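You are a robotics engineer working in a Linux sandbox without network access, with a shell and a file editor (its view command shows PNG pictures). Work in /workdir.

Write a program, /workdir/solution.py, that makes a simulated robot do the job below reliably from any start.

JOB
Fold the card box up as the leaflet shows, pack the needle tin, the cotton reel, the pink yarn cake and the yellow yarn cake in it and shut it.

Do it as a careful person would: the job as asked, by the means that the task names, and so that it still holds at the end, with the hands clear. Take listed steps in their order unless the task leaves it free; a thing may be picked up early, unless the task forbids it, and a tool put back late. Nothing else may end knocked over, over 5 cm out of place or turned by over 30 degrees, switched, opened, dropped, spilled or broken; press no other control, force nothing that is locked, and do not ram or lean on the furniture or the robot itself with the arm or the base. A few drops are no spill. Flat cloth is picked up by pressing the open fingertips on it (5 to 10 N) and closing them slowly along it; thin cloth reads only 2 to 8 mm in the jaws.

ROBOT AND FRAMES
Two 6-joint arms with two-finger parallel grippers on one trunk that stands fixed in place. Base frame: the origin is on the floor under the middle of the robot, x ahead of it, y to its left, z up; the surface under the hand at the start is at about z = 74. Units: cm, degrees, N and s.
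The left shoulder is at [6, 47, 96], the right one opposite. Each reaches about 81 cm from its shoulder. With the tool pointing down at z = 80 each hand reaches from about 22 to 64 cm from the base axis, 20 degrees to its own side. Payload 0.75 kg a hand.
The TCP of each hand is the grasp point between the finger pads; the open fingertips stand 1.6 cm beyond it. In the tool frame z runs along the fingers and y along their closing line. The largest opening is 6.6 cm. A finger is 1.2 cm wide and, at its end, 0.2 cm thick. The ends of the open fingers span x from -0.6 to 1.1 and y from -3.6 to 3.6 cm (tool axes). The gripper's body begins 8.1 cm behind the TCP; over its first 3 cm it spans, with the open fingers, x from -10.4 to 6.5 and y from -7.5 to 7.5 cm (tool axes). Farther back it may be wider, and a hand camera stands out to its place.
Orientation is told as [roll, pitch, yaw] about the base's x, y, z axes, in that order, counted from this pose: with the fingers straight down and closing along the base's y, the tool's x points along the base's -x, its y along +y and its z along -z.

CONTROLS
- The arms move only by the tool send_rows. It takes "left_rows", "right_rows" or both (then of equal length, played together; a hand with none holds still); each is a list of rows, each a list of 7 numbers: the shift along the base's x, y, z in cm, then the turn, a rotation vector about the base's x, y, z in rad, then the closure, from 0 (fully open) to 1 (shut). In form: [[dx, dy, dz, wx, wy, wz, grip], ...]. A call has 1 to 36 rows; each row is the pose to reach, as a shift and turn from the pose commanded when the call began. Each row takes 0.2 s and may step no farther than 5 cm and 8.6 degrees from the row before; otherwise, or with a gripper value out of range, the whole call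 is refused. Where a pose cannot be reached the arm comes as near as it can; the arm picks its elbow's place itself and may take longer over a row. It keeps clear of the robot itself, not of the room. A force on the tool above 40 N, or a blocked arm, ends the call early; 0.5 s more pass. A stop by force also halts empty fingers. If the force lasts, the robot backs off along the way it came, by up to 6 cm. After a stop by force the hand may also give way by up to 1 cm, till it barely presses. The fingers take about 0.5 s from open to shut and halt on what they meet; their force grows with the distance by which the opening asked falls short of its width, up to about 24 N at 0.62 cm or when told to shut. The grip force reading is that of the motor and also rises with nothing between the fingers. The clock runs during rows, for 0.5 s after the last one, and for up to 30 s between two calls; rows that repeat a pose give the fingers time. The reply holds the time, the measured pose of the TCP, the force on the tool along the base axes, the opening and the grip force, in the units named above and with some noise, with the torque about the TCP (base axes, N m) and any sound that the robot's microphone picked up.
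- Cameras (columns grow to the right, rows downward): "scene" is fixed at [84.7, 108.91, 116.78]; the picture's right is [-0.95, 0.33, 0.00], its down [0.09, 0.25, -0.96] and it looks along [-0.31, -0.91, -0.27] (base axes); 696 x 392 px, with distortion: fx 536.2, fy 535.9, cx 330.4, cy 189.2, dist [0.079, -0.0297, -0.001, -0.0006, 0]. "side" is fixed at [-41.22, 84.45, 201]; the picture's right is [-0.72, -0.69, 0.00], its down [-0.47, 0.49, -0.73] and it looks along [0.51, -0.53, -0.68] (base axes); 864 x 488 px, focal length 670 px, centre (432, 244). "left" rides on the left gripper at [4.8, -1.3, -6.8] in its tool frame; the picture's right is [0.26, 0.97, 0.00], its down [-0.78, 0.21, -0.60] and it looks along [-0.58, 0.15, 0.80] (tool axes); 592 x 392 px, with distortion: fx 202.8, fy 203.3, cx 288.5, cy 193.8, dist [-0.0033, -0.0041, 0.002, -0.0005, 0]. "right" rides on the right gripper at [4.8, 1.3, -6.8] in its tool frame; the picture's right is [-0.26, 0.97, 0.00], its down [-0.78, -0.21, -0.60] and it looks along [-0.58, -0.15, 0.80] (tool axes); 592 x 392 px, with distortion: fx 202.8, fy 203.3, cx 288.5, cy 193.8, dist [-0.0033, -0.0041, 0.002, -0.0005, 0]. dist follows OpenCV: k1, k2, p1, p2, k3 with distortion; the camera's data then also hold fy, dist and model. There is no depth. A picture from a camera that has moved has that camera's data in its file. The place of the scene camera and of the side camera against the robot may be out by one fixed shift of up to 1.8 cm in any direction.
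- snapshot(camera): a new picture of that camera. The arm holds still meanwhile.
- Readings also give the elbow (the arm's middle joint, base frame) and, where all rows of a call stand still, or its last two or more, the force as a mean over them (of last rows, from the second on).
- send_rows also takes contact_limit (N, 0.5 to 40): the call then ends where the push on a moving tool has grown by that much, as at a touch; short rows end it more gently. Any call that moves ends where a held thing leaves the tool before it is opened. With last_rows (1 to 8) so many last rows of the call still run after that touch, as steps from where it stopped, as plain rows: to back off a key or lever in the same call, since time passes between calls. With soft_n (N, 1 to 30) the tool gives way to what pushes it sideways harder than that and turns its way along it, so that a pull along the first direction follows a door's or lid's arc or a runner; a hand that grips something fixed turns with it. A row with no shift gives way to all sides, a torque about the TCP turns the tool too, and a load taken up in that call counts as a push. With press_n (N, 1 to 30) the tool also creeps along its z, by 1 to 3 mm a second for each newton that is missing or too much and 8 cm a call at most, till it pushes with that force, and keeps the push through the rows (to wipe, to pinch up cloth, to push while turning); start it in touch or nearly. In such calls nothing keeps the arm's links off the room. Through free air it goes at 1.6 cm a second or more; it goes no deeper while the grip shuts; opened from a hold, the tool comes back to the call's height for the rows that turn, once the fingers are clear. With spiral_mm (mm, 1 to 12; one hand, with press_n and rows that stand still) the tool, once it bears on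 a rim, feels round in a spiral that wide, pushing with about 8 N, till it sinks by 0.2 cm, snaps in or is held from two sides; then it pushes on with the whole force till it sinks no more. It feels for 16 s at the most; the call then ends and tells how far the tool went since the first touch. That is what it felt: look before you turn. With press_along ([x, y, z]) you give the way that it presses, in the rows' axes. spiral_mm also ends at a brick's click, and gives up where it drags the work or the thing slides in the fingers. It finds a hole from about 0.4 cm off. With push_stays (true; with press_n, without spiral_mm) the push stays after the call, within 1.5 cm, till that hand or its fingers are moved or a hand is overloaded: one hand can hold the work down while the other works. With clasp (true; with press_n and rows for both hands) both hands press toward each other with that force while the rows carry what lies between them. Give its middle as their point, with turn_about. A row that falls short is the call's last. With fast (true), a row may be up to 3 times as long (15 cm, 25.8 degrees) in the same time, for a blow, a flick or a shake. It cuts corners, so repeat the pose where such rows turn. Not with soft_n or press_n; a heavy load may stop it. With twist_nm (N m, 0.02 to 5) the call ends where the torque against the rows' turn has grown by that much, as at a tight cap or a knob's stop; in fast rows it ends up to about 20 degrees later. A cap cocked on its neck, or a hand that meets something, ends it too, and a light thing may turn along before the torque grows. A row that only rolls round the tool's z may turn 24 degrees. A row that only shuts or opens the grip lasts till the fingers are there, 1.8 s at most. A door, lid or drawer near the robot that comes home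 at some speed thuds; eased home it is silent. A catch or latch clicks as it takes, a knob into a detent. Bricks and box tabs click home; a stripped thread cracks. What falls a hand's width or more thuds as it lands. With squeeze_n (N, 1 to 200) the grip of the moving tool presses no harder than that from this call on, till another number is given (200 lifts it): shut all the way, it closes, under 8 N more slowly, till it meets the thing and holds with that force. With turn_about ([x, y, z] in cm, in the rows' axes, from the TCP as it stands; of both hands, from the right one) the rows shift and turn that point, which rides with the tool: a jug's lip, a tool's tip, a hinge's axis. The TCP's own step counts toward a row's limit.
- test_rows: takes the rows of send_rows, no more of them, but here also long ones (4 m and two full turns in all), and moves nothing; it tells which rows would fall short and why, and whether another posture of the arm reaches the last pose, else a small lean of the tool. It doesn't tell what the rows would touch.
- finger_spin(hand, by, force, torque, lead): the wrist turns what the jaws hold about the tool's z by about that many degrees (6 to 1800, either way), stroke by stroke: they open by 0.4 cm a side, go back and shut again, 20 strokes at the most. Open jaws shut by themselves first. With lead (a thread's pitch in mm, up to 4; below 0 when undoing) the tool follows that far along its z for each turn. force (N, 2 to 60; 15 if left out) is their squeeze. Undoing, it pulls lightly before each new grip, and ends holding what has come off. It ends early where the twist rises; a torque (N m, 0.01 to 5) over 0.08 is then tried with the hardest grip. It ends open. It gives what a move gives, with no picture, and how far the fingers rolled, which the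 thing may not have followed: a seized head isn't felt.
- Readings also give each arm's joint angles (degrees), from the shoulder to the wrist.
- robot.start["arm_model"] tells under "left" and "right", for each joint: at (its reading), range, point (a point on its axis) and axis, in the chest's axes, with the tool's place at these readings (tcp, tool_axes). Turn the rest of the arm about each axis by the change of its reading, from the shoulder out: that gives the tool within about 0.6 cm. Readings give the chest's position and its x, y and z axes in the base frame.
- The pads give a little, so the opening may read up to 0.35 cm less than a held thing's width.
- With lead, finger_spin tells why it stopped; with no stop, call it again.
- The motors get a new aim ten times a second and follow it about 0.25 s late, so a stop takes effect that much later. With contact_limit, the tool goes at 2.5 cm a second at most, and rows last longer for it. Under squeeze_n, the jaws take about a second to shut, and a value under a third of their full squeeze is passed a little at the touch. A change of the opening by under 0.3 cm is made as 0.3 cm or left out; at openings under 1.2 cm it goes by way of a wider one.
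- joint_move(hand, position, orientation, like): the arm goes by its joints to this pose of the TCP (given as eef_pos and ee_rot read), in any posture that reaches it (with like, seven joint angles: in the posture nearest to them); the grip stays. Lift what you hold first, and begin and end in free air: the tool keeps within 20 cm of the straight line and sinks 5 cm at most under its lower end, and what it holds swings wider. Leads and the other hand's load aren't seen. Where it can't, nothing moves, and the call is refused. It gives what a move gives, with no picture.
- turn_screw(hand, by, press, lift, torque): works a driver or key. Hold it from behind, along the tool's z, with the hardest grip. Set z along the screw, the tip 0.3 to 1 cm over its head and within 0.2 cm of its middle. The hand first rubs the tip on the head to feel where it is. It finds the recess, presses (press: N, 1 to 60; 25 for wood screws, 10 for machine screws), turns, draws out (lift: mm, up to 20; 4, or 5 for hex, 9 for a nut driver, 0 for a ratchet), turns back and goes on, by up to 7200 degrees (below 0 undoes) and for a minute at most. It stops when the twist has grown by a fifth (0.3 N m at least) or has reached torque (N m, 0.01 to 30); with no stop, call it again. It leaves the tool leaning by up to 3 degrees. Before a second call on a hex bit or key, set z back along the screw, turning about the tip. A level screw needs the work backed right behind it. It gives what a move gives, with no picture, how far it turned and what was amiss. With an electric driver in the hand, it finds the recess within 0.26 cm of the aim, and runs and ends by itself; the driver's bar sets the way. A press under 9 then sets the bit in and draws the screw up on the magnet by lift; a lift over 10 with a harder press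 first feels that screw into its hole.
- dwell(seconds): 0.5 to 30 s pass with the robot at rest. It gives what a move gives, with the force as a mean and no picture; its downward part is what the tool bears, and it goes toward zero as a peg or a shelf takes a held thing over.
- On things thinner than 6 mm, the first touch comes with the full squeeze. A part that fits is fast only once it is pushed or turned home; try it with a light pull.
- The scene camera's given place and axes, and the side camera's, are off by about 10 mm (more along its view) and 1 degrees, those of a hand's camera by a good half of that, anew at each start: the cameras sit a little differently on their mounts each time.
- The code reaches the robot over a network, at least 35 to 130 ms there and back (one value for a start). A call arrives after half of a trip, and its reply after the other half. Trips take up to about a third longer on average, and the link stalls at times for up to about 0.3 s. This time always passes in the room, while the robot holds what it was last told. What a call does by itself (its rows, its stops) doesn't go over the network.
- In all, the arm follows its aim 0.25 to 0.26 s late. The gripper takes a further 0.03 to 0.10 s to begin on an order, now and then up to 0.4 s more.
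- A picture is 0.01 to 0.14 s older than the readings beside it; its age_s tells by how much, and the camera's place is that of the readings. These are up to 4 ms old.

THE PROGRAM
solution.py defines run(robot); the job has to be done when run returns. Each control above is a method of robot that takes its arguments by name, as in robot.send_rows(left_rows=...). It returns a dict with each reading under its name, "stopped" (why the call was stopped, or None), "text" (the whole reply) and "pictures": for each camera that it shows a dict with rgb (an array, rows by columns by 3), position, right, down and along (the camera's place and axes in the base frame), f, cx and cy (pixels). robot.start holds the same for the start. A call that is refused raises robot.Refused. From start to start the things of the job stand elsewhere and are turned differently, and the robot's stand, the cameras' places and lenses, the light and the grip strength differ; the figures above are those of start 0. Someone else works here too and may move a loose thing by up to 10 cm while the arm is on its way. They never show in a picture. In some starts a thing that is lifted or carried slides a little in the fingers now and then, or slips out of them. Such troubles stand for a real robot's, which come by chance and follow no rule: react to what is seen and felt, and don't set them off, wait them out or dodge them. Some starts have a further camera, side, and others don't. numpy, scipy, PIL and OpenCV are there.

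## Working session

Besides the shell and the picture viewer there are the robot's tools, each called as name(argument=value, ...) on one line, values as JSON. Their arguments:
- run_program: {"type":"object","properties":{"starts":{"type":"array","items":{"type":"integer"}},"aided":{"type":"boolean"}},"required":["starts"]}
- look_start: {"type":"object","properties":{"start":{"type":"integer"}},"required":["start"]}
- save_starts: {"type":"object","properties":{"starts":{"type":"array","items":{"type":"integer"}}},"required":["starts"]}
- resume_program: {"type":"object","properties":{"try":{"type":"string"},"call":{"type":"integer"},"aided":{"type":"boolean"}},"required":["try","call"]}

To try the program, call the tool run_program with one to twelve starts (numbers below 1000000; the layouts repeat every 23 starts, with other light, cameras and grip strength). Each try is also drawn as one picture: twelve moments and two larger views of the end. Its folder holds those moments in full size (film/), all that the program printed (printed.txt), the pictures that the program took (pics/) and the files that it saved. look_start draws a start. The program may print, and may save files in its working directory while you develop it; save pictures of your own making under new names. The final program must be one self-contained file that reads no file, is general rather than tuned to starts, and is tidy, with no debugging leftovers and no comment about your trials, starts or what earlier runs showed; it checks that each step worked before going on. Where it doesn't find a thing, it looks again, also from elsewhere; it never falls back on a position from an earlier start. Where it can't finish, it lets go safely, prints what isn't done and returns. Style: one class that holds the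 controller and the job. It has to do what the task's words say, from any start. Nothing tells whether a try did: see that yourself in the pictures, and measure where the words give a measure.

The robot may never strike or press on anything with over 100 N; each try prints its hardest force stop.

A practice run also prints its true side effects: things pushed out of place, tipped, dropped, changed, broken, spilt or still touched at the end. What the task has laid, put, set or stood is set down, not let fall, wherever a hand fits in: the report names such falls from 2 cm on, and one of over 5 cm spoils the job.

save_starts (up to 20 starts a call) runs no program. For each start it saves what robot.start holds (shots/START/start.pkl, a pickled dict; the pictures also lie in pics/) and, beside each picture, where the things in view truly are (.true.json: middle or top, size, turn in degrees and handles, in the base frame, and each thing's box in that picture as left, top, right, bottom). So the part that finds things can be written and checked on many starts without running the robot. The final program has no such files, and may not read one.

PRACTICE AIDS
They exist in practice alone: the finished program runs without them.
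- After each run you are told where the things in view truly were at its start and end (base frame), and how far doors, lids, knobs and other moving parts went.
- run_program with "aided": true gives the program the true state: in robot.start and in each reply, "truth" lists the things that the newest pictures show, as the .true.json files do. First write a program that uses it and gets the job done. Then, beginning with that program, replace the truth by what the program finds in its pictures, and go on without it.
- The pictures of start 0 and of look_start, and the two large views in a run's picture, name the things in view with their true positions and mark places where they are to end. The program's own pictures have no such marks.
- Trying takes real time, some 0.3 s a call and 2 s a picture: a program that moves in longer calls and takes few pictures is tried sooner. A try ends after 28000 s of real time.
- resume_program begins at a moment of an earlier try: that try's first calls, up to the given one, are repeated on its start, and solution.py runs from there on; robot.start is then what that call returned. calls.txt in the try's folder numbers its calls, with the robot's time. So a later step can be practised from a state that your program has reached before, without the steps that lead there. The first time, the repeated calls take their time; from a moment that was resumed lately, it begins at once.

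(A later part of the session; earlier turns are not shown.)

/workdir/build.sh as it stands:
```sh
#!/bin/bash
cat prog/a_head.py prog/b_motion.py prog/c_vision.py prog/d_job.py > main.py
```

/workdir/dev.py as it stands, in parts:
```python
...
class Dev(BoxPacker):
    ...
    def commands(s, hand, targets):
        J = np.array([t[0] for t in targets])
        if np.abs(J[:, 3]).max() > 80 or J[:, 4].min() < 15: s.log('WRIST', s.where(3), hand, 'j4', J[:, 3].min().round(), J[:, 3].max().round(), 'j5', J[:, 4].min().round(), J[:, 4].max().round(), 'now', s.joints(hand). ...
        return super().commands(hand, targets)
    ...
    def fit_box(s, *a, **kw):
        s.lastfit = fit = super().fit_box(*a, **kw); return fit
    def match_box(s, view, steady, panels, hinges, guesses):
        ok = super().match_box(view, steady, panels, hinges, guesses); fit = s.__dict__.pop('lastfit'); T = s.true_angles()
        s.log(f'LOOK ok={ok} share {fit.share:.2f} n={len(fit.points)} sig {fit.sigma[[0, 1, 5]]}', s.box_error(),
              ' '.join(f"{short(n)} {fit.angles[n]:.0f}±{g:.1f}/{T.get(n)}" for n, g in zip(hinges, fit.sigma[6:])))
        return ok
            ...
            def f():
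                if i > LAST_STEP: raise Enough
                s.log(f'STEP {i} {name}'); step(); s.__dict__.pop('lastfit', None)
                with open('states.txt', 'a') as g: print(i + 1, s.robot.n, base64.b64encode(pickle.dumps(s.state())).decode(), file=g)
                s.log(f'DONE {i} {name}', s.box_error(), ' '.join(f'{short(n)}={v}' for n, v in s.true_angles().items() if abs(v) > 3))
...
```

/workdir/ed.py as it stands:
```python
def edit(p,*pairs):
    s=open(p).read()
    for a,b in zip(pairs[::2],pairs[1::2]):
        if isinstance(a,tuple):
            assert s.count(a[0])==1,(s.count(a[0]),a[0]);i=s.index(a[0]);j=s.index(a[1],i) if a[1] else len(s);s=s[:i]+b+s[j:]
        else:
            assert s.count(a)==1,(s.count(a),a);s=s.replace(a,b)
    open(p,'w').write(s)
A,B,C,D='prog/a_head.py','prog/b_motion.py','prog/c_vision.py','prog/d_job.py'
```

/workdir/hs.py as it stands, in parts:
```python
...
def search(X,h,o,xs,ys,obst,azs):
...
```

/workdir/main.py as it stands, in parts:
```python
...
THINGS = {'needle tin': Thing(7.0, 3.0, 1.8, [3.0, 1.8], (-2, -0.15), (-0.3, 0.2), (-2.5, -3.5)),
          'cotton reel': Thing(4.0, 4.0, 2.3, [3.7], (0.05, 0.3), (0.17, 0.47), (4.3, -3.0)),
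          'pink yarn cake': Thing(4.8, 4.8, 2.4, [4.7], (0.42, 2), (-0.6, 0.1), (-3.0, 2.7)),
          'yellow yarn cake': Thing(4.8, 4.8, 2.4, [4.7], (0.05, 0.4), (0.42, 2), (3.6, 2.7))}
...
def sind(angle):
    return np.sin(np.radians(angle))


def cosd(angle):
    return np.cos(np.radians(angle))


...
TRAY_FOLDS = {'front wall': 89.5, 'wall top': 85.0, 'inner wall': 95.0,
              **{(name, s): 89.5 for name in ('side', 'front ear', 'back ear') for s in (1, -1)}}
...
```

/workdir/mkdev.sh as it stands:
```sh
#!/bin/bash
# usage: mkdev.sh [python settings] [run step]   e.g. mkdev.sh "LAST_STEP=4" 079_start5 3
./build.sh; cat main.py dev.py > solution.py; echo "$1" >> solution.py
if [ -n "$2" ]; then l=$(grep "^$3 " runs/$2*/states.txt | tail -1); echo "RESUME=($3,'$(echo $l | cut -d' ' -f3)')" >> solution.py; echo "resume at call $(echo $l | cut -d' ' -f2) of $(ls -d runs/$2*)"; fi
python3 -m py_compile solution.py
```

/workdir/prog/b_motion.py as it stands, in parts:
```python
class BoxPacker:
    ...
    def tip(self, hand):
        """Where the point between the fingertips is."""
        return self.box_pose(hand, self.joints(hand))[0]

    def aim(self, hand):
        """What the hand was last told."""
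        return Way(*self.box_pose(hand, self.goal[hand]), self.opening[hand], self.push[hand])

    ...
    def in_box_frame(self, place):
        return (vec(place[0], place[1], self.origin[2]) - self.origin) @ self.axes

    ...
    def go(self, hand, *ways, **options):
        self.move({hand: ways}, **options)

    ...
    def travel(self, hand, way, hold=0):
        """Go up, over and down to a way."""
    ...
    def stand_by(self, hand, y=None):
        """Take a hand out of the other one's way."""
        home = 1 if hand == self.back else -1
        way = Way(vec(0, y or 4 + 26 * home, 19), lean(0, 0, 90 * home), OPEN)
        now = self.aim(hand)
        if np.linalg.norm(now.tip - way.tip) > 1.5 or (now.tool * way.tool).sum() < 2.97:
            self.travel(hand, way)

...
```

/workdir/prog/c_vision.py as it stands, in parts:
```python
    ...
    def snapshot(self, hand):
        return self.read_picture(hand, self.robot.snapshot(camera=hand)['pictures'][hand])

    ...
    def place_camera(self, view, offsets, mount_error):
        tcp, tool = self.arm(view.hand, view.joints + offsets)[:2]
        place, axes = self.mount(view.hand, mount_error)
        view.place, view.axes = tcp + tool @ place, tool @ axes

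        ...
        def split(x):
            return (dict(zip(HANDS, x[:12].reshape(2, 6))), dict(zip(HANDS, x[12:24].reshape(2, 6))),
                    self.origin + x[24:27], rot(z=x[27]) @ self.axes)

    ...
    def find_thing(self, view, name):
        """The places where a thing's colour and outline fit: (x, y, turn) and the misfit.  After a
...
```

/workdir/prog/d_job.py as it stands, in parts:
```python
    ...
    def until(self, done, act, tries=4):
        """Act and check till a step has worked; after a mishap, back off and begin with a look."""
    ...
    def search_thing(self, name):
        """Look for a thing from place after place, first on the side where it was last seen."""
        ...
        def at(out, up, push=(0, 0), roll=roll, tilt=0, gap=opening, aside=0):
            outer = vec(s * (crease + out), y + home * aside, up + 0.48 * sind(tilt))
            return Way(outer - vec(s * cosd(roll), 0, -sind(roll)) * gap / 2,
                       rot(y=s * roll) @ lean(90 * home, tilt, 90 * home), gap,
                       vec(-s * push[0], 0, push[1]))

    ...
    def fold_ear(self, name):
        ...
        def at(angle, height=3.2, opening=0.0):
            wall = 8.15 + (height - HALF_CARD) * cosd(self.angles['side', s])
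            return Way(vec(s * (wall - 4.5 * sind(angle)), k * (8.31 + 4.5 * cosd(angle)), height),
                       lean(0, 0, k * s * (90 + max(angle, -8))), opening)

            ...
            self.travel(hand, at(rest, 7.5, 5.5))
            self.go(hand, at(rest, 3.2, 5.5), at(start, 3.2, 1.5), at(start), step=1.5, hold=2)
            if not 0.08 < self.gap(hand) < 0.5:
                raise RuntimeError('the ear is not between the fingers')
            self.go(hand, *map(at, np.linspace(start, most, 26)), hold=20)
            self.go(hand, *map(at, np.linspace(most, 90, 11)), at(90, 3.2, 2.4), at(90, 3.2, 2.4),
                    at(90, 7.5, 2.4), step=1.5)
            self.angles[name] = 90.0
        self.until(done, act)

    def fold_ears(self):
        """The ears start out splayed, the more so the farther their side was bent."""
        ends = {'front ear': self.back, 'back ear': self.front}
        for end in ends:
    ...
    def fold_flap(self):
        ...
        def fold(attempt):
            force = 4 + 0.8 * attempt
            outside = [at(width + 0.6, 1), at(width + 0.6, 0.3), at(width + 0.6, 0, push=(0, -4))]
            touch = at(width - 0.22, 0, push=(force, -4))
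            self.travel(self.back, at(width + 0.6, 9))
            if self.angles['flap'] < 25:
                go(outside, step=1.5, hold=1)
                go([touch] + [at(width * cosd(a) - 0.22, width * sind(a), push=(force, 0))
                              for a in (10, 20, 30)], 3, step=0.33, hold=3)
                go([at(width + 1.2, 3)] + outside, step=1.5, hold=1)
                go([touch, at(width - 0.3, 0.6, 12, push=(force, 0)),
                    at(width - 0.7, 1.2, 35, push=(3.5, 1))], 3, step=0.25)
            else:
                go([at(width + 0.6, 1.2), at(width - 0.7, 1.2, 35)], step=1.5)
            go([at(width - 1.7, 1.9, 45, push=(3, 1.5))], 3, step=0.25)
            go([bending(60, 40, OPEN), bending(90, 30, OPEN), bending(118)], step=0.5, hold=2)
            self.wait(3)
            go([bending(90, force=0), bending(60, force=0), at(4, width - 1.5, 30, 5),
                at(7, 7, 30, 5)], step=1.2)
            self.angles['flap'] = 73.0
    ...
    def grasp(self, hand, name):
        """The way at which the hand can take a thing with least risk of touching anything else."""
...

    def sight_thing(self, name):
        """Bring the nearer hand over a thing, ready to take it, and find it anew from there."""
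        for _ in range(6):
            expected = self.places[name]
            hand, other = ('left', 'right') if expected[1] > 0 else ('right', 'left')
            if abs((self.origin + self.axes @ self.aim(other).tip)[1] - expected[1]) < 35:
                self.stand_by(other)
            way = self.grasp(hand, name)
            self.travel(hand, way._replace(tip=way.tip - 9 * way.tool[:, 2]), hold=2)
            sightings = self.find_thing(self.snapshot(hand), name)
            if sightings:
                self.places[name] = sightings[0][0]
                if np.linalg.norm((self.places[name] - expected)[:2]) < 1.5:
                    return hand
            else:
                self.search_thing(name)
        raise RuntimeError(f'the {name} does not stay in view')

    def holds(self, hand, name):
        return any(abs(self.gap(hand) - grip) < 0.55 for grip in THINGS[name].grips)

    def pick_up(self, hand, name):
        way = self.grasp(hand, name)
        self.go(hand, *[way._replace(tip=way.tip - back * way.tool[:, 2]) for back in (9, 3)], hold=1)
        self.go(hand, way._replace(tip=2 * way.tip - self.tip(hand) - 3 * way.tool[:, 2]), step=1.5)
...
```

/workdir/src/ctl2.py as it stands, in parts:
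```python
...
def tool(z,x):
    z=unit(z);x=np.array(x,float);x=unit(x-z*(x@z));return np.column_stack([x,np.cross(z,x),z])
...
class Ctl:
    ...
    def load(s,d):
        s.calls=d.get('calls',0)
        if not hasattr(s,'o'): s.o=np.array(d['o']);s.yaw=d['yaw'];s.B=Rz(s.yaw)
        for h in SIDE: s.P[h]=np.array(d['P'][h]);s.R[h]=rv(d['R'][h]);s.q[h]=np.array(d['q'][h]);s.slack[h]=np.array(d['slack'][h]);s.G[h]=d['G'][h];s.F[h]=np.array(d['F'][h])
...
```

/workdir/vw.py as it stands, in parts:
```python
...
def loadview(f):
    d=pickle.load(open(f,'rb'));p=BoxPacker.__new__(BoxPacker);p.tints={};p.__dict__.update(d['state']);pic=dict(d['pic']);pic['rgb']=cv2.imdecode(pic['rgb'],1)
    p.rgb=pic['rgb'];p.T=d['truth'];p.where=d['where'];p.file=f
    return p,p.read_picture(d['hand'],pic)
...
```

View /workdir/v/m.png

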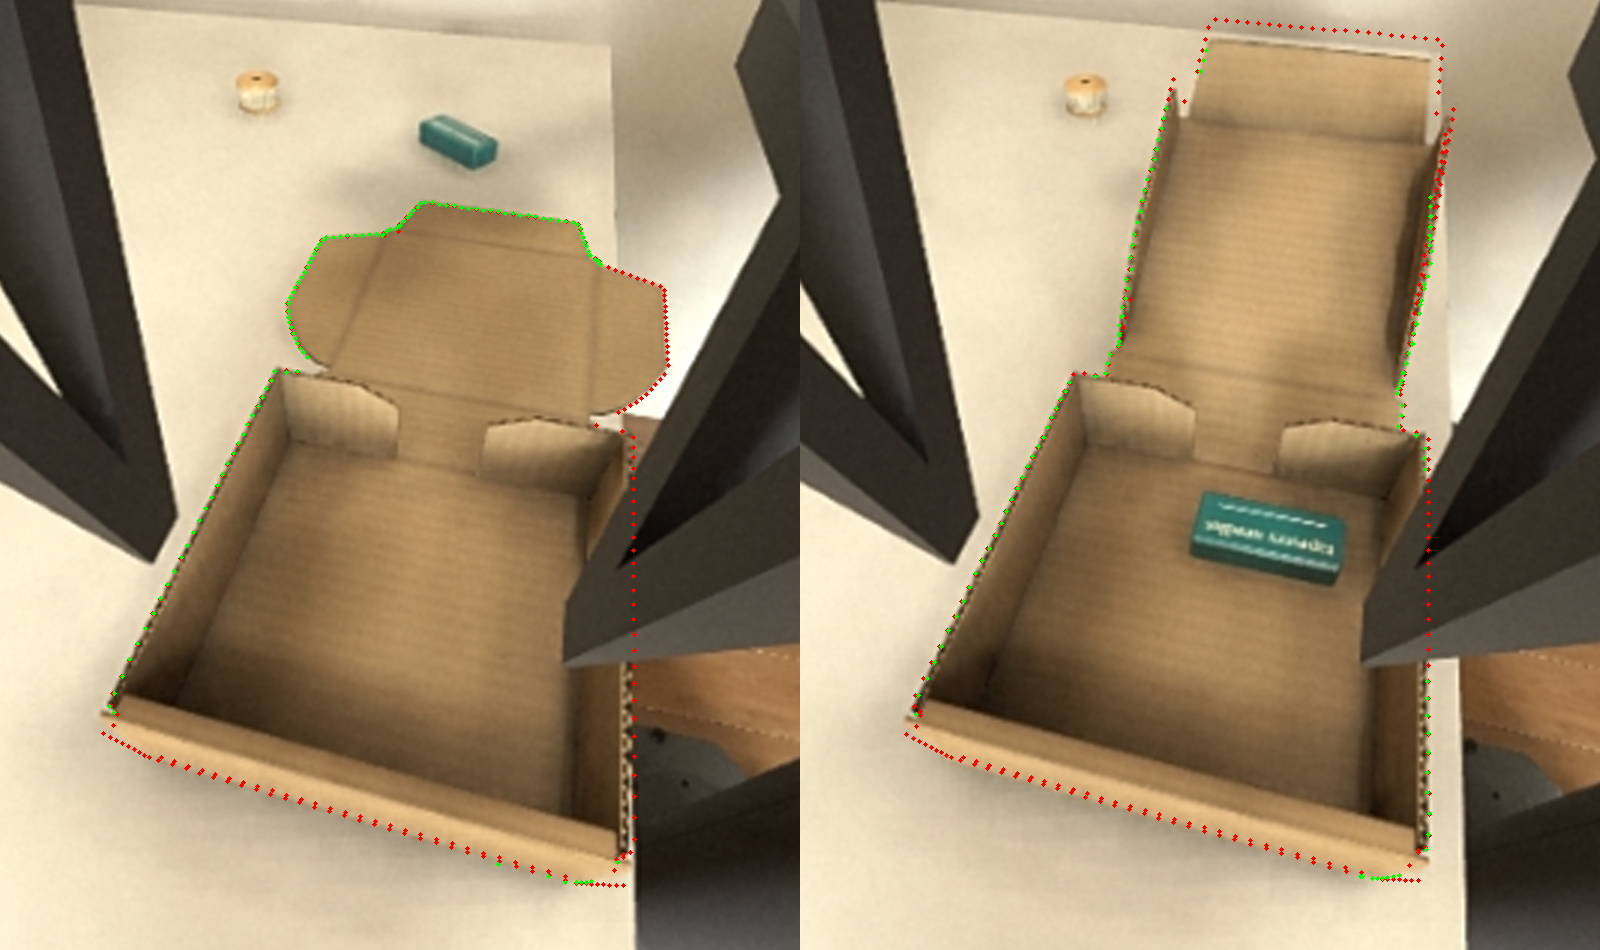

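```bash
cd /workdir; cat > e3.py <<'EOF'
from ed import *
edit(D, """        self.until(done, act)
        self.stand_by(self.back)

    @staticmethod""", """        self.until(done, act)
        self.angles.update(TRAY_FOLDS)
        self.stand_by(self.back)

    @staticmethod""",
("            if self.angles['flap'] < 25:", "            go([at(width - 1.7, 1.9"),
"""            go(outside, step=1.5, hold=1)
            go([touch] + [at(width * cosd(a) - 0.22, width * sind(a), push=(force, 0))
                          for a in (10, 20, 30)], 3, step=0.33, hold=3)
            go([at(width + 1.2, 3)] + outside, step=1.5, hold=1)
            go([touch, at(width - 0.3, 0.6, 12, push=(force, 0)),
                at(width - 0.7, 1.2, 35, push=(3.5, 1))], 3, step=0.25)
""",
("    def sight_thing(self, name):", "    def holds("), '''    def sight_thing(self, name):
        """Bring the nearer hand over a thing, ready to take it, and make sure of its place: from
        there or, if it doesn't show from there, by a search."""
        confirmed = False
        for _ in range(6):
            expected = self.places[name]
            hand, other = ('left', 'right') if expected[1] > 0 else ('right', 'left')
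            if abs((self.origin + self.axes @ self.aim(other).tip)[1] - expected[1]) < 35:
                self.stand_by(other)
            way = self.grasp(hand, name)
            self.travel(hand, way._replace(tip=way.tip - 9 * way.tool[:, 2]), hold=2)
            sightings = self.find_thing(self.snapshot(hand), name)
            if sightings:
                self.places[name] = sightings[0][0]
            elif confirmed:
                return hand
            else:
                self.search_thing(name)
            confirmed = np.linalg.norm((self.places[name] - expected)[:2]) < 1.5
            if confirmed and sightings:
                return hand
        raise RuntimeError(f'the {name} does not stay in view')

''')
EOF
python3 e3.py; ./build.sh; cat > t_th.py <<'EOF'
from vw import *
import collections
from multiprocessing import Pool
def one(f):
    d=pickle.load(open(f,'rb')); w=d['where'].split(':')[0]
    if w not in ('sight_thing','search_thing','survey'): return []
    p,v=loadview(f); out=[]
    if w=='survey':
        import base64
        st=pickle.loads(base64.b64decode(open(f.rsplit('/',1)[0]+'/states.txt').readline().split()[2]))
        p.origin,p.table_edge=st['origin'],st['table_edge']; p.place_camera(v,st['offsets'][v.hand],st['mounts'][v.hand])
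    for k in THINGS:
        if k not in p.T: continue
        t=p.T[k]['centre']; r=p.find_thing(v,k)
        near=np.linalg.norm(v.place-t)<23 and w=='sight_thing'
        if r: out.append((k,w,round(float(np.linalg.norm(r[0][0][:2]-t[:2])),1),round(float(r[0][1]),2),f[5:-4]))
        elif near and k in p.places and np.linalg.norm(p.tip(v.hand)[:2]-p.in_box_frame(t)[:2])<7.5: out.append((k,'MISS',0,0,f[5:-4]))
    return out
if __name__=='__main__':
    cv2.setNumThreads(1)
    fs=[f for pre in sys.argv[1:] for f in sorted(glob.glob(f'runs/{pre}*/view*.pkl'))]
    st=collections.defaultdict(list)
    for o in Pool().map(one,fs):
        for r in o: st[r[:2]].append(r[2:])
    for k,v in sorted(st.items()):
        print(k,len(v),'err',np.percentile([x[0] for x in v],[50,90,100]),[x for x in v if x[0]>1 or k[1]=='MISS'][:8])
EOF
time python3 t_th.py 088 093
```

```text
('cotton reel', 'MISS') 1 err [0. 0. 0.] [(0, 0, '093_start25/view411')]
('cotton reel', 'search_thing') 126 err [0.3 0.4 0.5] []
('cotton reel', 'sight_thing') 92 err [0.1 1.  1.4] [(1.3, 0.27, '088_start2/view416'), (1.2, 0.4, '088_start9/view402'), (1.1, 0.29, '093_start25/view041'), (1.4, 0.38, '093_start25/view052'), (1.3, 0.31, '093_start25/view055'), (1.3, 0.28, '093_start25/view427'), (1.3, 0.51, '093_start38/view384'), (1.1, 0.3, '093_start44/view384')]
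('cotton reel', 'survey') 87 err [0.5 1.1 1.3] [(1.1, 0.64, '088_start2/view014'), (1.1, 0.41, '088_start2/view033'), (1.2, 0.54, '088_start2/view035'), (1.2, 0.58, '093_start25/view014'), (1.3, 0.42, '093_start25/view033'), (1.1, 0.49, '093_start25/view035'), (1.2, 0.96, '093_start38/view008'), (1.1, 0.42, '093_start38/view025')]
('needle tin', 'search_thing') 305 err [0.2 0.5 1.5] [(1.4, 1.19, '088_start4/view401'), (1.5, 1.15, '088_start4/view419'), (1.5, 1.16, '088_start4/view437'), (1.3, 1.16, '088_start4/view455'), (1.4, 1.14, '088_start4/view473'), (1.4, 1.16, '088_start4/view491'), (1.4, 1.13, '088_start4/view515'), (1.4, 1.17, '088_start4/view533')]
('needle tin', 'sight_thing') 56 err [0.3  1.15 1.3 ] [(1.2, 0.31, '088_start2/view041'), (1.2, 0.3, '088_start2/view400'), (1.2, 0.35, '093_start25/view041'), (1.3, 0.35, '093_start25/view052'), (1.3, 0.27, '093_start25/view411'), (1.2, 0.4, '093_start38/view384'), (1.1, 0.32, '093_start44/view384')]
('needle tin', 'survey') 104 err [0.4 1.2 1.5] [(1.4, 1.21, '088_start2/view014'), (1.2, 1.02, '088_start2/view033'), (1.3, 0.75, '088_start2/view037'), (1.4, 1.05, '088_start3/view029'), (1.4, 0.72, '088_start3/view033'), (1.4, 1.25, '093_start25/view014'), (1.4, 0.91, '093_start25/view033'), (1.5, 0.64, '093_start25/view037')]
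('pink yarn cake', 'sight_thing') 78 err [0.6 1.  1.5] [(1.5, 0.68, '088_start3/view041'), (1.3, 0.39, '088_start3/view421'), (1.2, 1.52, '093_start29/view275'), (1.1, 1.54, '093_start29/view527'), (1.1, 1.37, '093_start29/view557'), (1.2, 1.5, '093_start29/view587'), (1.3, 1.53, '093_start29/view854')]
('pink yarn cake', 'survey') 138 err [0.5 1.  1.6] [(1.2, 1.06, '088_start2/view012'), (1.2, 1.61, '088_start2/view025'), (1.3, 0.49, '088_start3/view008'), (1.3, 0.53, '088_start3/view010'), (1.4, 0.84, '088_start3/view012'), (1.4, 0.72, '088_start3/view018'), (1.6, 0.67, '088_start3/view020'), (1.4, 1.26, '088_start3/view025')]
('yellow yarn cake', 'MISS') 1 err [0. 0. 0.] [(0, 0, '093_start27/view466')]
('yellow yarn cake', 'search_thing') 1 err [0.4 0.4 0.4] []
('yellow yarn cake', 'sight_thing') 58 err [0.5 1.3 1.8] [(1.1, 0.33, '088_start16/view041'), (1.3, 0.72, '088_start16/view395'), (1.3, 0.28, '088_start16/view413'), (1.3, 0.97, '088_start2/view052'), (1.6, 1.2, '088_start2/view432'), (1.4, 0.25, '088_start2/view450'), (1.1, 0.38, '088_start3/view439'), (1.5, 0.91, '093_start25/view058')]
('yellow yarn cake', 'survey') 114 err [ 0.5   1.27 49.4 ] [(1.6, 0.63, '088_start2/view006'), (1.4, 0.61, '088_start2/view008'), (1.7, 1.3, '088_start2/view012'), (1.2, 0.69, '088_start2/view016'), (1.3, 0.9, '088_start2/view018'), (1.5, 0.95, '088_start2/view020'), (1.1, 1.33, '088_start3/view012'), (1.1, 0.63, '088_start3/view018')]
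real	0m19.921s
user	0m33.698s
sys	0m4.304s
```

```bash
cd /workdir; sed -i 's/if x\[0\]>1 or k/if x[0]>2 or k/' t_th.py; python3 t_th.py 088 093 | grep -v "\[\]"; python3 vw.py r 2 runs/093_start25/view411.pkl runs/093_start27/view466.pkl; grep -B3 -A12 "^\[466" runs/093_start27/log.txt | cut -c1-200
```

```text
('cotton reel', 'MISS') 1 err [0. 0. 0.] [(0, 0, '093_start25/view411')]
('yellow yarn cake', 'MISS') 1 err [0. 0. 0.] [(0, 0, '093_start27/view466')]
('yellow yarn cake', 'survey') 114 err [ 0.5   1.27 49.4 ] [(49.4, 1.72, '093_start23/view012')]
[463 943s] travel:374<stand_by:382     
[464 943s] WRIST travel:374<sight_thing:1355 left j4 -6.0 -6.0 j5 -9.0 64.0 now [ 29.   9. 102.  -6.  68. -63.]
[465 947s] travel:374<sight_thing:1355  L[18.  26.4  6.9] d[-0.1  0.3 -0. ] F[ 1. -2.  3.] o6.43    
[466 947s] THING yellow yarn cake [] ([64.1, 23.2, 75.2], -98.0)
[466 947s] WRIST travel:371<stand_by:382 left j4 -6.0 -6.0 j5 -5.0 6.0 now [ 24.  32. 108.  -4.  -9.  -2.]
[467 949s] travel:371<stand_by:382     
[467 949s] WRIST travel:374<stand_by:382 left j4 -6.0 -6.0 j5 12.0 68.0 now [ 24.  20. 105.  -6.   6.  -1.]
[468 952s] travel:374<stand_by:382     
[469 956s] travel:374<search_thing:867     
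[470 956s] THING yellow yarn cake [(array([ 64.5,  23.1, 134.5]), np.float64(1.16))] ([64.1, 23.2, 75.2], -98.0)
[471 959s] travel:374<stand_by:382     
[472 959s] WRIST travel:374<sight_thing:1355 left j4 -6.0 -6.0 j5 -9.0 64.0 now [ 30.   9. 101.  -7.  69. -63.]
[473 963s] travel:374<sight_thing:1355  L[18.2 25.9  7.2] d[ 0.1 -0.   0.2] F[ 0. -1.  3.] o6.43    
[474 963s] THING yellow yarn cake [(array([ 64.8,  22.3, 154.2]), np.float64(0.43))] ([64.1, 23.2, 75.2], -98.0)
[475 963s] WRIST pick_up:1370<act:1407 left j4 -6.0 -6.0 j5 -8.0 -6.0 now [ 24.  32. 107.  -6.  -8.  -0.]
[476 965s] pick_up:1370<act:1407  L[22.5 23.3  3.1] d[-0.  -0.1  0.2] F[-9.  5.  5.] o6.43    
[476 965s] WRIST pick_up:1371<act:1407 left j4 -8.0 -7.0 j5 -6.0 -5.0 now [25. 44. 93. -5. -6. -1.]
```

View /workdir/v/m.png

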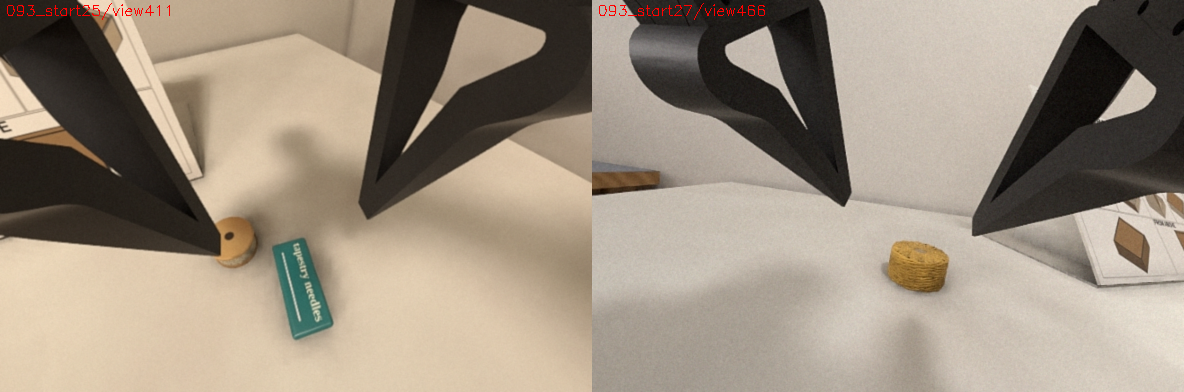

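```bash
cd /workdir; python3 - <<'EOF'
from ed import *
edit('dev.py', "if np.abs(J[:, 3]).max() > 80 or J[:, 4].min() < 15:", "if np.abs(J[:, 3]).max() > 100 or (np.abs(J[:, 3]).max() > 70 and J[:, 4].min() < 33):",
"""        s.lastfit = fit = super().fit_box(*a, **kw); return fit""", """        fit = super().fit_box(*a, **kw); s.lastfit = s.__dict__.get('lastfit', [])[-1:] + [fit]; return fit""",
"fit = s.__dict__.pop('lastfit'); T", "fits = s.__dict__.pop('lastfit'); fit = ([f for f in fits if f.origin is s.origin] or fits)[-1]; T")
EOF
./mkdev.sh "MAX_MISHAPS=8"; cp -r prog prog_094
```

```text
(no output)
```

run_program(starts=[23,29,49,51,54,56,57,58,60,62,64,66], aided=true)

```text
start 23: the program ran to its end; ended at 989 s after 471 calls; force stops 0; side effects: none; picture: runs/094_start23/film.png
truly, at the start (base frame, cm): card box middle [43.7, -12.0, 74.1], turned 3.0 degrees; needle tin middle [60.7, -34.8, 74.9], turned 4.0 degrees; card box inside top [43.7, -11.8, 74.3], turned 3.0 degrees; cotton reel middle [46.2, -46.2, 75.1], turned 86.0 degrees; pink yarn cake middle [65.2, 21.0, 75.2], turned 3.0 degrees; yellow yarn cake middle [64.8, 30.6, 75.2], turned 90.0 degrees; card box left lid wing middle [32.7, 9.9, 74.1], turned to 0.0 degrees (shut 90.0, open 0.0); card box left back ear middle [32.3, -1.4, 74.1], turned to 0.0 degrees (shut 90.0, open 0.0); card box lid middle [42.4, 10.1, 74.1], turned to 0.0 degrees (shut 90.0, open 0.0); card box back wall middle [43.1, -0.7, 74.1], turned to -0.0 degrees (shut 90.0, open 0.0); card box lid flap middle [41.8, 20.4, 74.1], turned to 0.0 degrees (shut 90.0, open 0.0); card box left side middle [32.9, -12.6, 74.1], turned to -0.0 degrees (shut 90.0, open 0.0); card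 box right lid wing middle [52.1, 11.0, 74.1], turned to 0.0 degrees (shut 90.0, open 0.0); card box right back ear middle [53.8, -0.1, 74.1], turned to 0.0 degrees (shut 90.0, open 0.0); card box left front ear middle [33.6, -23.9, 74.1], turned to -0.0 degrees (shut 90.0, open 0.0); card box front wall middle [44.4, -23.3, 74.1], turned to -0.0 degrees (shut 90.0, open 0.0)
truly, at the end (base frame, cm): card box middle [39.9, 0.1, 74.1], turned -1.0 degrees; needle tin middle [37.5, -3.3, 75.2], turned -1.0 degrees; card box inside top [39.9, 0.3, 74.3], turned -1.0 degrees; cotton reel middle [44.2, -3.1, 75.4], turned 84.0 degrees; pink yarn cake middle [35.8, 2.6, 75.5], turned 27.0 degrees; yellow yarn cake middle [43.1, 2.5, 75.5], turned 103.0 degrees; card box wall top middle [39.8, -8.2, 79.5], turned to 87.0 degrees (shut 90.0, open 0.0); card box front wall middle [39.8, -8.6, 76.8], turned to 89.5 degrees (shut 90.0, open 0.0); card box inner wall middle [39.8, -7.9, 76.9], turned to 92.3 degrees (shut 90.0, open 0.0); card box lid flap middle [39.8, -7.4, 77.2], turned to 87.2 degrees (shut 90.0, open 0.0); card box left front ear middle [34.6, -8.2, 76.8], turned to 89.6 degrees (shut 90.0, open 0.0); card box right front ear middle [45.0, -8.3, 76.8], turned to 89.6 degrees (shut 90.0, open 0.0); card box lid middle [39.9, 0.8, 79.4], turned to 92.6 degrees (shut 90.0, open 0.0); card box back wall middle [40.0, 8.9, 76.8], turned to 87.7 degrees (shut 90.0, open 0.0); card box left back ear middle [34.8, 8.5, 76.8], turned to 89.5 degrees (shut 90.0, open 0.0); card box right back ear middle [45.3, 8.4, 76.8], turned to 89.7 degrees (shut 90.0, open 0.0)
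truly, parts that move: card box left lid wing turns from 90 (shut) to 0 (open) degrees: 0 at the start, 0 to 164.7 on the way, 97.8 at the end; card box left back ear turns from 90 (shut) to 0 (open) degrees: 0 at the start, -64.9 to 155.7 on the way, 89.5 at the end; card box lid turns from 90 (shut) to 0 (open) degrees: 0 at the start, -1.4 to 92.6 on the way, 92.6 at the end; card box back wall turns from 90 (shut) to 0 (open) degrees: -0 at the start, -0.5 to 90.5 on the way, 87.7 at the end; card box lid flap turns from 90 (shut) to 0 (open) degrees: 0 at the start, 0 to 131.5 on the way, 87.2 at the end; card box left side turns from 90 (shut) to 0 (open) degrees: -0 at the start, -0 to 156.7 on the way, 90.1 at the end; card box right lid wing turns from 90 (shut) to 0 (open) degrees: 0 at the start, 0 to 163.3 on the way, 92.5 at the end; card box right back ear turns from 90 (shut) to 0 (open) degrees: 0 at the start, -49.3 to 154.7 on the way, 89.7 at the end
The box is folded, packed and shut.
t=989 front wall=89.5 wall top=87.0 inner wall=92.3 back wall=87.7 lid=92.6 flap=87.2 side+1=90.0 front ear+1=89.6 back ear+1=89.7 wing+1=92.5 side-1=90.1 front ear-1=89.6 back ear-1=89.5 wing-1=97.8

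start 29: the program ran to its end; ended at 1015 s after 485 calls; force stops 1, the hardest at 40 N; side effects: none; picture: runs/094_start29/film.png
truly, at the start (base frame, cm): card box middle [44.0, -10.0, 74.1], turned 171.0 degrees; needle tin middle [58.7, -46.3, 74.9], turned -111.0 degrees; card box inside top [44.0, -10.2, 74.3], turned 171.0 degrees; cotton reel middle [24.2, -21.4, 75.1], turned 126.0 degrees; pink yarn cake middle [38.4, 36.7, 75.2], turned 55.0 degrees; yellow yarn cake middle [57.1, 36.7, 75.2], turned -28.0 degrees; card box back wall middle [42.2, -21.2, 74.1], turned to -0.0 degrees (shut 90.0, open 0.0); card box right back ear middle [31.6, -19.5, 74.1], turned to 0.0 degrees (shut 90.0, open 0.0); card box lid middle [40.6, -31.9, 74.1], turned to 0.0 degrees (shut 90.0, open 0.0); card box right lid wing middle [30.9, -30.7, 74.1], turned to 0.0 degrees (shut 90.0, open 0.0); card box left back ear middle [52.9, -22.8, 74.1], turned to 0.0 degrees (shut 90.0, open 0.0); card box left lid wing middle [50.1, -33.8, 74.1], turned to 0.0 degrees (shut 90.0, open 0.0); card box right side middle [33.3, -8.4, 74.1], turned to -0.0 degrees (shut 90.0, open 0.0); card box left side middle [54.7, -11.7, 74.1], turned to -0.0 degrees (shut 90.0, open 0.0); card box lid flap middle [38.9, -42.1, 74.1], turned to 0.0 degrees (shut 90.0, open 0.0); card box right front ear middle [35.1, 2.8, 74.1], turned to -0.0 degrees (shut 90.0, open 0.0)
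truly, at the end (base frame, cm): card box middle [39.7, 0.7, 74.1], turned -180.0 degrees; needle tin middle [36.7, -2.9, 75.2], turned 180.0 degrees; card box inside top [39.7, 0.5, 74.3], turned -180.0 degrees; cotton reel middle [44.0, -3.0, 75.4], turned 129.0 degrees; pink yarn cake middle [36.7, 3.7, 75.5], turned 74.0 degrees; yellow yarn cake middle [43.0, 3.5, 75.5], turned -16.0 degrees; card box wall top middle [39.7, 9.1, 79.5], turned to 85.9 degrees (shut 90.0, open 0.0); card box front wall middle [39.7, 9.4, 76.8], turned to 89.5 degrees (shut 90.0, open 0.0); card box inner wall middle [39.7, 8.7, 76.9], turned to 93.3 degrees (shut 90.0, open 0.0); card box lid flap middle [39.7, 8.2, 77.2], turned to 87.2 degrees (shut 90.0, open 0.0); card box right front ear middle [34.5, 9.1, 76.8], turned to 89.6 degrees (shut 90.0, open 0.0); card box left front ear middle [44.9, 9.1, 76.8], turned to 89.6 degrees (shut 90.0, open 0.0); card box lid middle [39.7, 0.0, 79.4], turned to 92.5 degrees (shut 90.0, open 0.0); card box back wall middle [39.8, -8.1, 76.8], turned to 87.7 degrees (shut 90.0, open 0.0); card box right back ear middle [34.5, -7.6, 76.8], turned to 89.5 degrees (shut 90.0, open 0.0); card box left back ear middle [45.0, -7.6, 76.8], turned to 89.7 degrees (shut 90.0, open 0.0)
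truly, parts that move: card box back wall turns from 90 (shut) to 0 (open) degrees: -0 at the start, -0.8 to 90.5 on the way, 87.7 at the end; card box right back ear turns from 90 (shut) to 0 (open) degrees: 0 at the start, -57.2 to 155.3 on the way, 89.5 at the end; card box lid turns from 90 (shut) to 0 (open) degrees: 0 at the start, -1.5 to 92.5 on the way, 92.5 at the end; card box right lid wing turns from 90 (shut) to 0 (open) degrees: 0 at the start, 0 to 165.7 on the way, 98.3 at the end; card box left back ear turns from 90 (shut) to 0 (open) degrees: 0 at the start, -51.1 to 155.2 on the way, 89.7 at the end; card box left lid wing turns from 90 (shut) to 0 (open) degrees: 0 at the start, 0 to 161.7 on the way, 95.7 at the end; card box right side turns from 90 (shut) to 0 (open) degrees: -0 at the start, -0 to 154.4 on the way, 90 at the end; card box left side turns from 90 (shut) to 0 (open) degrees: -0 at the start, -0 to 152.6 on the way, 90.2 at the end
[58] MISHAP until:782 | act:1046 | bring_box:928 | drag_blank:949 | move:307 | play:349 a move was stopped
The box is folded, packed and shut.
t=1015 front wall=89.5 wall top=85.9 inner wall=93.3 back wall=87.7 lid=92.5 flap=87.2 side+1=90.2 front ear+1=89.6 back ear+1=89.7 wing+1=95.7 side-1=90.0 front ear-1=89.6 back ear-1=89.5 wing-1=98.3

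start 49: the program ran to its end; ended at 1081 s after 500 calls; force stops 0; side effects: none; picture: runs/094_start49/film.png
truly, at the start (base frame, cm): card box middle [35.4, -10.5, 74.1], turned -29.0 degrees; needle tin middle [54.4, -44.3, 74.9], turned -45.0 degrees; card box inside top [35.5, -10.3, 74.3], turned -29.0 degrees; cotton reel middle [23.6, -45.3, 75.1], turned -12.0 degrees; pink yarn cake middle [62.4, 29.5, 75.2], turned -52.0 degrees; yellow yarn cake middle [32.9, 36.6, 75.2], turned 48.0 degrees; card box right front ear middle [39.3, -25.6, 74.1], turned to -0.0 degrees (shut 90.0, open 0.0); card box front wall middle [29.8, -20.4, 74.1], turned to -0.0 degrees (shut 90.0, open 0.0); card box left back ear middle [31.5, 4.6, 74.1], turned to 0.0 degrees (shut 90.0, open 0.0); card box wall top middle [28.4, -23.0, 74.1], turned to -0.0 degrees (shut 90.0, open 0.0); card box inner wall middle [26.9, -25.5, 74.1], turned to -0.0 degrees (shut 90.0, open 0.0); card box right side middle [44.8, -15.8, 74.1], turned to -0.0 degrees (shut 90.0, open 0.0); card box left side middle [26.0, -5.2, 74.1], turned to -0.0 degrees (shut 90.0, open 0.0); card box left lid wing middle [37.9, 13.9, 74.1], turned to 0.0 degrees (shut 90.0, open 0.0); card box back wall middle [41.0, -0.6, 74.1], turned to -0.0 degrees (shut 90.0, open 0.0); card box left front ear middle [20.5, -15.0, 74.1], turned to -0.0 degrees (shut 90.0, open 0.0)
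truly, at the end (base frame, cm): card box middle [39.0, 0.2, 74.1], turned 0.0 degrees; needle tin middle [36.5, -3.3, 75.2], turned 1.0 degrees; card box inside top [39.0, 0.3, 74.3], turned 0.0 degrees; cotton reel middle [43.7, -2.9, 75.4], turned -18.0 degrees; pink yarn cake middle [35.6, 3.0, 75.5], turned -52.0 degrees; yellow yarn cake middle [42.4, 2.8, 75.5], turned 62.0 degrees; card box wall top middle [39.1, -8.2, 79.5], turned to 84.9 degrees (shut 90.0, open 0.0); card box front wall middle [39.1, -8.5, 76.8], turned to 89.5 degrees (shut 90.0, open 0.0); card box lid flap middle [39.0, -7.3, 77.3], turned to 87.6 degrees (shut 90.0, open 0.0); card box inner wall middle [39.0, -7.8, 76.9], turned to 94.3 degrees (shut 90.0, open 0.0); card box right front ear middle [44.2, -8.2, 76.8], turned to 89.6 degrees (shut 90.0, open 0.0); card box lid middle [39.0, 0.9, 79.5], turned to 92.1 degrees (shut 90.0, open 0.0); card box back wall middle [39.0, 8.9, 76.8], turned to 87.6 degrees (shut 90.0, open 0.0); card box right back ear middle [44.2, 8.5, 76.8], turned to 89.6 degrees (shut 90.0, open 0.0); card box left back ear middle [33.8, 8.5, 76.8], turned to 89.7 degrees (shut 90.0, open 0.0); card box right lid wing middle [46.5, 0.5, 77.4], turned to 97.3 degrees (shut 90.0, open 0.0)
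truly, parts that move: card box right front ear turns from 90 (shut) to 0 (open) degrees: -0 at the start, -49.3 to 156.4 on the way, 89.6 at the end; card box front wall turns from 90 (shut) to 0 (open) degrees: -0 at the start, -0.1 to 90.5 on the way, 89.5 at the end; card box left back ear turns from 90 (shut) to 0 (open) degrees: 0 at the start, -46.4 to 156 on the way, 89.7 at the end; card box wall top turns from 90 (shut) to 0 (open) degrees: -0 at the start, -0 to 97.8 on the way, 84.9 at the end; card box inner wall turns from 90 (shut) to 0 (open) degrees: -0 at the start, -0 to 105.6 on the way, 94.3 at the end; card box right side turns from 90 (shut) to 0 (open) degrees: -0 at the start, -0 to 153.2 on the way, 90.4 at the end; card box left side turns from 90 (shut) to 0 (open) degrees: -0 at the start, -0 to 151.3 on the way, 89.5 at the end; card box left lid wing turns from 90 (shut) to 0 (open) degrees: 0 at the start, 0 to 160.5 on the way, 95 at the end
[445] MISHAP until:782 | act:1411 | pick_up:1378 the yellow yarn cake is not between the fingers
The box is folded, packed and shut.
t=1081 front wall=89.5 wall top=84.9 inner wall=94.3 back wall=87.6 lid=92.1 flap=87.6 side+1=90.4 front ear+1=89.6 back ear+1=89.6 wing+1=97.3 side-1=89.5 front ear-1=89.6 back ear-1=89.7 wing-1=95.0

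start 51: the program ran to its end; ended at 1056 s after 508 calls; force stops 0; side effects: none; picture: runs/094_start51/film.png
truly, at the start (base frame, cm): card box middle [39.2, -5.4, 74.1], turned 1.0 degrees; needle tin middle [43.3, -33.1, 74.9], turned -23.0 degrees; card box inside top [39.2, -5.3, 74.3], turned 1.0 degrees; cotton reel middle [59.0, -24.2, 75.1], turned -43.0 degrees; pink yarn cake middle [40.3, 35.4, 75.2], turned -104.0 degrees; yellow yarn cake middle [54.1, 32.5, 75.2], turned 89.0 degrees; card box lid middle [38.8, 16.7, 74.1], turned to 0.0 degrees (shut 90.0, open 0.0); card box back wall middle [39.0, 5.9, 74.1], turned to -0.0 degrees (shut 90.0, open 0.0); card box left lid wing middle [29.1, 16.9, 74.1], turned to 0.0 degrees (shut 90.0, open 0.0); card box right lid wing middle [48.6, 17.2, 74.1], turned to 0.0 degrees (shut 90.0, open 0.0); card box lid flap middle [38.7, 27.0, 74.1], turned to 0.0 degrees (shut 90.0, open 0.0); card box left front ear middle [28.6, -16.9, 74.1], turned to -0.0 degrees (shut 90.0, open 0.0); card box left back ear middle [28.2, 5.7, 74.1], turned to 0.0 degrees (shut 90.0, open 0.0); card box right back ear middle [49.8, 6.0, 74.1], turned to 0.0 degrees (shut 90.0, open 0.0); card box front wall middle [39.4, -16.8, 74.1], turned to -0.0 degrees (shut 90.0, open 0.0); card box wall top middle [39.4, -19.7, 74.1], turned to -0.0 degrees (shut 90.0, open 0.0)
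truly, at the end (base frame, cm): card box middle [39.4, -0.1, 74.1], turned 0.0 degrees; needle tin middle [36.7, -3.6, 75.2], turned 0.0 degrees; card box inside top [39.4, 0.0, 74.3], turned 0.0 degrees; cotton reel middle [43.5, -3.2, 75.4], turned 55.0 degrees; pink yarn cake middle [36.4, 2.7, 75.5], turned -96.0 degrees; yellow yarn cake middle [43.0, 2.5, 75.5], turned 95.0 degrees; card box wall top middle [39.4, -8.5, 79.5], turned to 85.4 degrees (shut 90.0, open 0.0); card box front wall middle [39.4, -8.8, 76.8], turned to 89.5 degrees (shut 90.0, open 0.0); card box inner wall middle [39.4, -8.1, 76.9], turned to 93.8 degrees (shut 90.0, open 0.0); card box lid flap middle [39.4, -7.7, 77.2], turned to 87.1 degrees (shut 90.0, open 0.0); card box left front ear middle [34.2, -8.5, 76.8], turned to 89.6 degrees (shut 90.0, open 0.0); card box right front ear middle [44.6, -8.5, 76.8], turned to 89.6 degrees (shut 90.0, open 0.0); card box lid middle [39.4, 0.6, 79.4], turned to 92.7 degrees (shut 90.0, open 0.0); card box back wall middle [39.4, 8.6, 76.8], turned to 87.7 degrees (shut 90.0, open 0.0); card box left back ear middle [34.1, 8.2, 76.8], turned to 89.8 degrees (shut 90.0, open 0.0); card box right back ear middle [44.5, 8.2, 76.8], turned to 89.8 degrees (shut 90.0, open 0.0)
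truly, parts that move: card box lid turns from 90 (shut) to 0 (open) degrees: 0 at the start, -1.4 to 92.7 on the way, 92.7 at the end; card box back wall turns from 90 (shut) to 0 (open) degrees: -0 at the start, -0.8 to 90.5 on the way, 87.7 at the end; card box left lid wing turns from 90 (shut) to 0 (open) degrees: 0 at the start, 0 to 161 on the way, 95.3 at the end; card box right lid wing turns from 90 (shut) to 0 (open) degrees: 0 at the start, 0 to 162.8 on the way, 96.4 at the end; card box lid flap turns from 90 (shut) to 0 (open) degrees: 0 at the start, 0 to 130.7 on the way, 87.1 at the end; card box left front ear turns from 90 (shut) to 0 (open) degrees: -0 at the start, -59 to 154.9 on the way, 89.6 at the end; card box left back ear turns from 90 (shut) to 0 (open) degrees: 0 at the start, -59 to 156.2 on the way, 89.8 at the end; card box right back ear turns from 90 (shut) to 0 (open) degrees: 0 at the start, -51.2 to 155.3 on the way, 89.8 at the end
The box is folded, packed and shut.
t=1056 front wall=89.5 wall top=85.4 inner wall=93.8 back wall=87.7 lid=92.7 flap=87.1 side+1=90.5 front ear+1=89.6 back ear+1=89.8 wing+1=96.4 side-1=89.8 front ear-1=89.6 back ear-1=89.8 wing-1=95.3

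start 54: the program ran to its end; ended at 1097 s after 505 calls; force stops 0; side effects: none; picture: runs/094_start54/film.png
truly, at the start (base frame, cm): card box middle [37.1, -7.4, 74.1], turned 3.0 degrees; needle tin middle [38.4, -37.9, 74.9], turned -144.0 degrees; card box inside top [37.1, -7.2, 74.3], turned 3.0 degrees; cotton reel middle [26.9, -43.0, 75.1], turned -108.0 degrees; pink yarn cake middle [34.9, 33.6, 75.2], turned -70.0 degrees; yellow yarn cake middle [40.0, 47.9, 75.2], turned 56.0 degrees; card box lid middle [36.0, 14.7, 74.1], turned to 0.0 degrees (shut 90.0, open 0.0); card box front wall middle [37.7, -18.7, 74.1], turned to -0.0 degrees (shut 90.0, open 0.0); card box wall top middle [37.9, -21.7, 74.1], turned to -0.0 degrees (shut 90.0, open 0.0); card box right lid wing middle [45.7, 15.6, 74.1], turned to 0.0 degrees (shut 90.0, open 0.0); card box inner wall middle [38.0, -24.6, 74.1], turned to -0.0 degrees (shut 90.0, open 0.0); card box lid flap middle [35.4, 25.0, 74.1], turned to 0.0 degrees (shut 90.0, open 0.0); card box right front ear middle [48.5, -18.1, 74.1], turned to -0.0 degrees (shut 90.0, open 0.0); card box left front ear middle [26.9, -19.2, 74.1], turned to -0.0 degrees (shut 90.0, open 0.0); card box back wall middle [36.5, 3.9, 74.1], turned to -0.0 degrees (shut 90.0, open 0.0); card box left lid wing middle [26.2, 14.5, 74.1], turned to 0.0 degrees (shut 90.0, open 0.0)
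truly, at the end (base frame, cm): card box middle [38.9, -0.3, 74.1], turned 0.0 degrees; needle tin middle [36.4, -3.6, 75.2], turned -180.0 degrees; card box inside top [38.9, -0.1, 74.3], turned 0.0 degrees; cotton reel middle [43.2, -3.2, 75.4], turned -119.0 degrees; pink yarn cake middle [35.9, 2.5, 75.5], turned -64.0 degrees; yellow yarn cake middle [42.6, 2.3, 75.5], turned 56.0 degrees; card box wall top middle [39.0, -8.6, 79.5], turned to 85.2 degrees (shut 90.0, open 0.0); card box front wall middle [39.0, -8.9, 76.8], turned to 89.5 degrees (shut 90.0, open 0.0); card box inner wall middle [39.0, -8.2, 76.9], turned to 94.0 degrees (shut 90.0, open 0.0); card box lid flap middle [39.0, -7.8, 77.2], turned to 87.2 degrees (shut 90.0, open 0.0); card box left front ear middle [33.7, -8.6, 76.8], turned to 89.6 degrees (shut 90.0, open 0.0); card box right front ear middle [44.1, -8.6, 76.8], turned to 89.6 degrees (shut 90.0, open 0.0); card box lid middle [38.9, 0.4, 79.4], turned to 92.6 degrees (shut 90.0, open 0.0); card box back wall middle [38.9, 8.5, 76.8], turned to 87.7 degrees (shut 90.0, open 0.0); card box left back ear middle [33.7, 8.1, 76.8], turned to 89.7 degrees (shut 90.0, open 0.0); card box right back ear middle [44.1, 8.1, 76.8], turned to 89.5 degrees (shut 90.0, open 0.0)
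truly, parts that move: card box lid turns from 90 (shut) to 0 (open) degrees: 0 at the start, -1.6 to 92.6 on the way, 92.6 at the end; card box front wall turns from 90 (shut) to 0 (open) degrees: -0 at the start, -0.1 to 90.5 on the way, 89.5 at the end; card box wall top turns from 90 (shut) to 0 (open) degrees: -0 at the start, -0 to 97.6 on the way, 85.2 at the end; card box right lid wing turns from 90 (shut) to 0 (open) degrees: 0 at the start, 0 to 163.5 on the way, 96.4 at the end; card box inner wall turns from 90 (shut) to 0 (open) degrees: -0 at the start, -0 to 109.8 on the way, 94 at the end; card box lid flap turns from 90 (shut) to 0 (open) degrees: 0 at the start, 0 to 130.4 on the way, 87.2 at the end; card box right front ear turns from 90 (shut) to 0 (open) degrees: -0 at the start, -48.8 to 155.6 on the way, 89.6 at the end; card box left front ear turns from 90 (shut) to 0 (open) degrees: -0 at the start, -56.1 to 155.4 on the way, 89.6 at the end
The box is folded, packed and shut.
t=1097 front wall=89.5 wall top=85.2 inner wall=94.0 back wall=87.7 lid=92.6 flap=87.2 side+1=90.9 front ear+1=89.6 back ear+1=89.5 wing+1=96.4 side-1=89.9 front ear-1=89.6 back ear-1=89.7 wing-1=94.5

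start 56: the program ran to its end; ended at 1034 s after 505 calls; force stops 0; side effects: none; picture: runs/094_start56/film.png
truly, at the start (base frame, cm): card box middle [39.5, -4.7, 74.1], turned 26.0 degrees; needle tin middle [34.4, -43.9, 74.9], turned -5.0 degrees; card box inside top [39.5, -4.6, 74.3], turned 26.0 degrees; cotton reel middle [30.7, -26.4, 75.1], turned 158.0 degrees; pink yarn cake middle [32.2, 38.4, 75.2], turned 127.0 degrees; yellow yarn cake middle [48.1, 39.0, 75.2], turned -121.0 degrees; card box lid middle [29.8, 15.2, 74.1], turned to 0.0 degrees (shut 90.0, open 0.0); card box back wall middle [34.6, 5.5, 74.1], turned to -0.0 degrees (shut 90.0, open 0.0); card box right lid wing middle [38.5, 19.8, 74.1], turned to 0.0 degrees (shut 90.0, open 0.0); card box right back ear middle [44.3, 10.1, 74.1], turned to 0.0 degrees (shut 90.0, open 0.0); card box left lid wing middle [20.9, 11.2, 74.1], turned to 0.0 degrees (shut 90.0, open 0.0); card box left back ear middle [24.9, 0.7, 74.1], turned to 0.0 degrees (shut 90.0, open 0.0); card box lid flap middle [25.3, 24.5, 74.1], turned to 0.0 degrees (shut 90.0, open 0.0); card box right side middle [49.3, 0.0, 74.1], turned to -0.0 degrees (shut 90.0, open 0.0); card box left side middle [29.8, -9.5, 74.1], turned to -0.0 degrees (shut 90.0, open 0.0); card box left front ear middle [34.8, -19.6, 74.1], turned to -0.0 degrees (shut 90.0, open 0.0)
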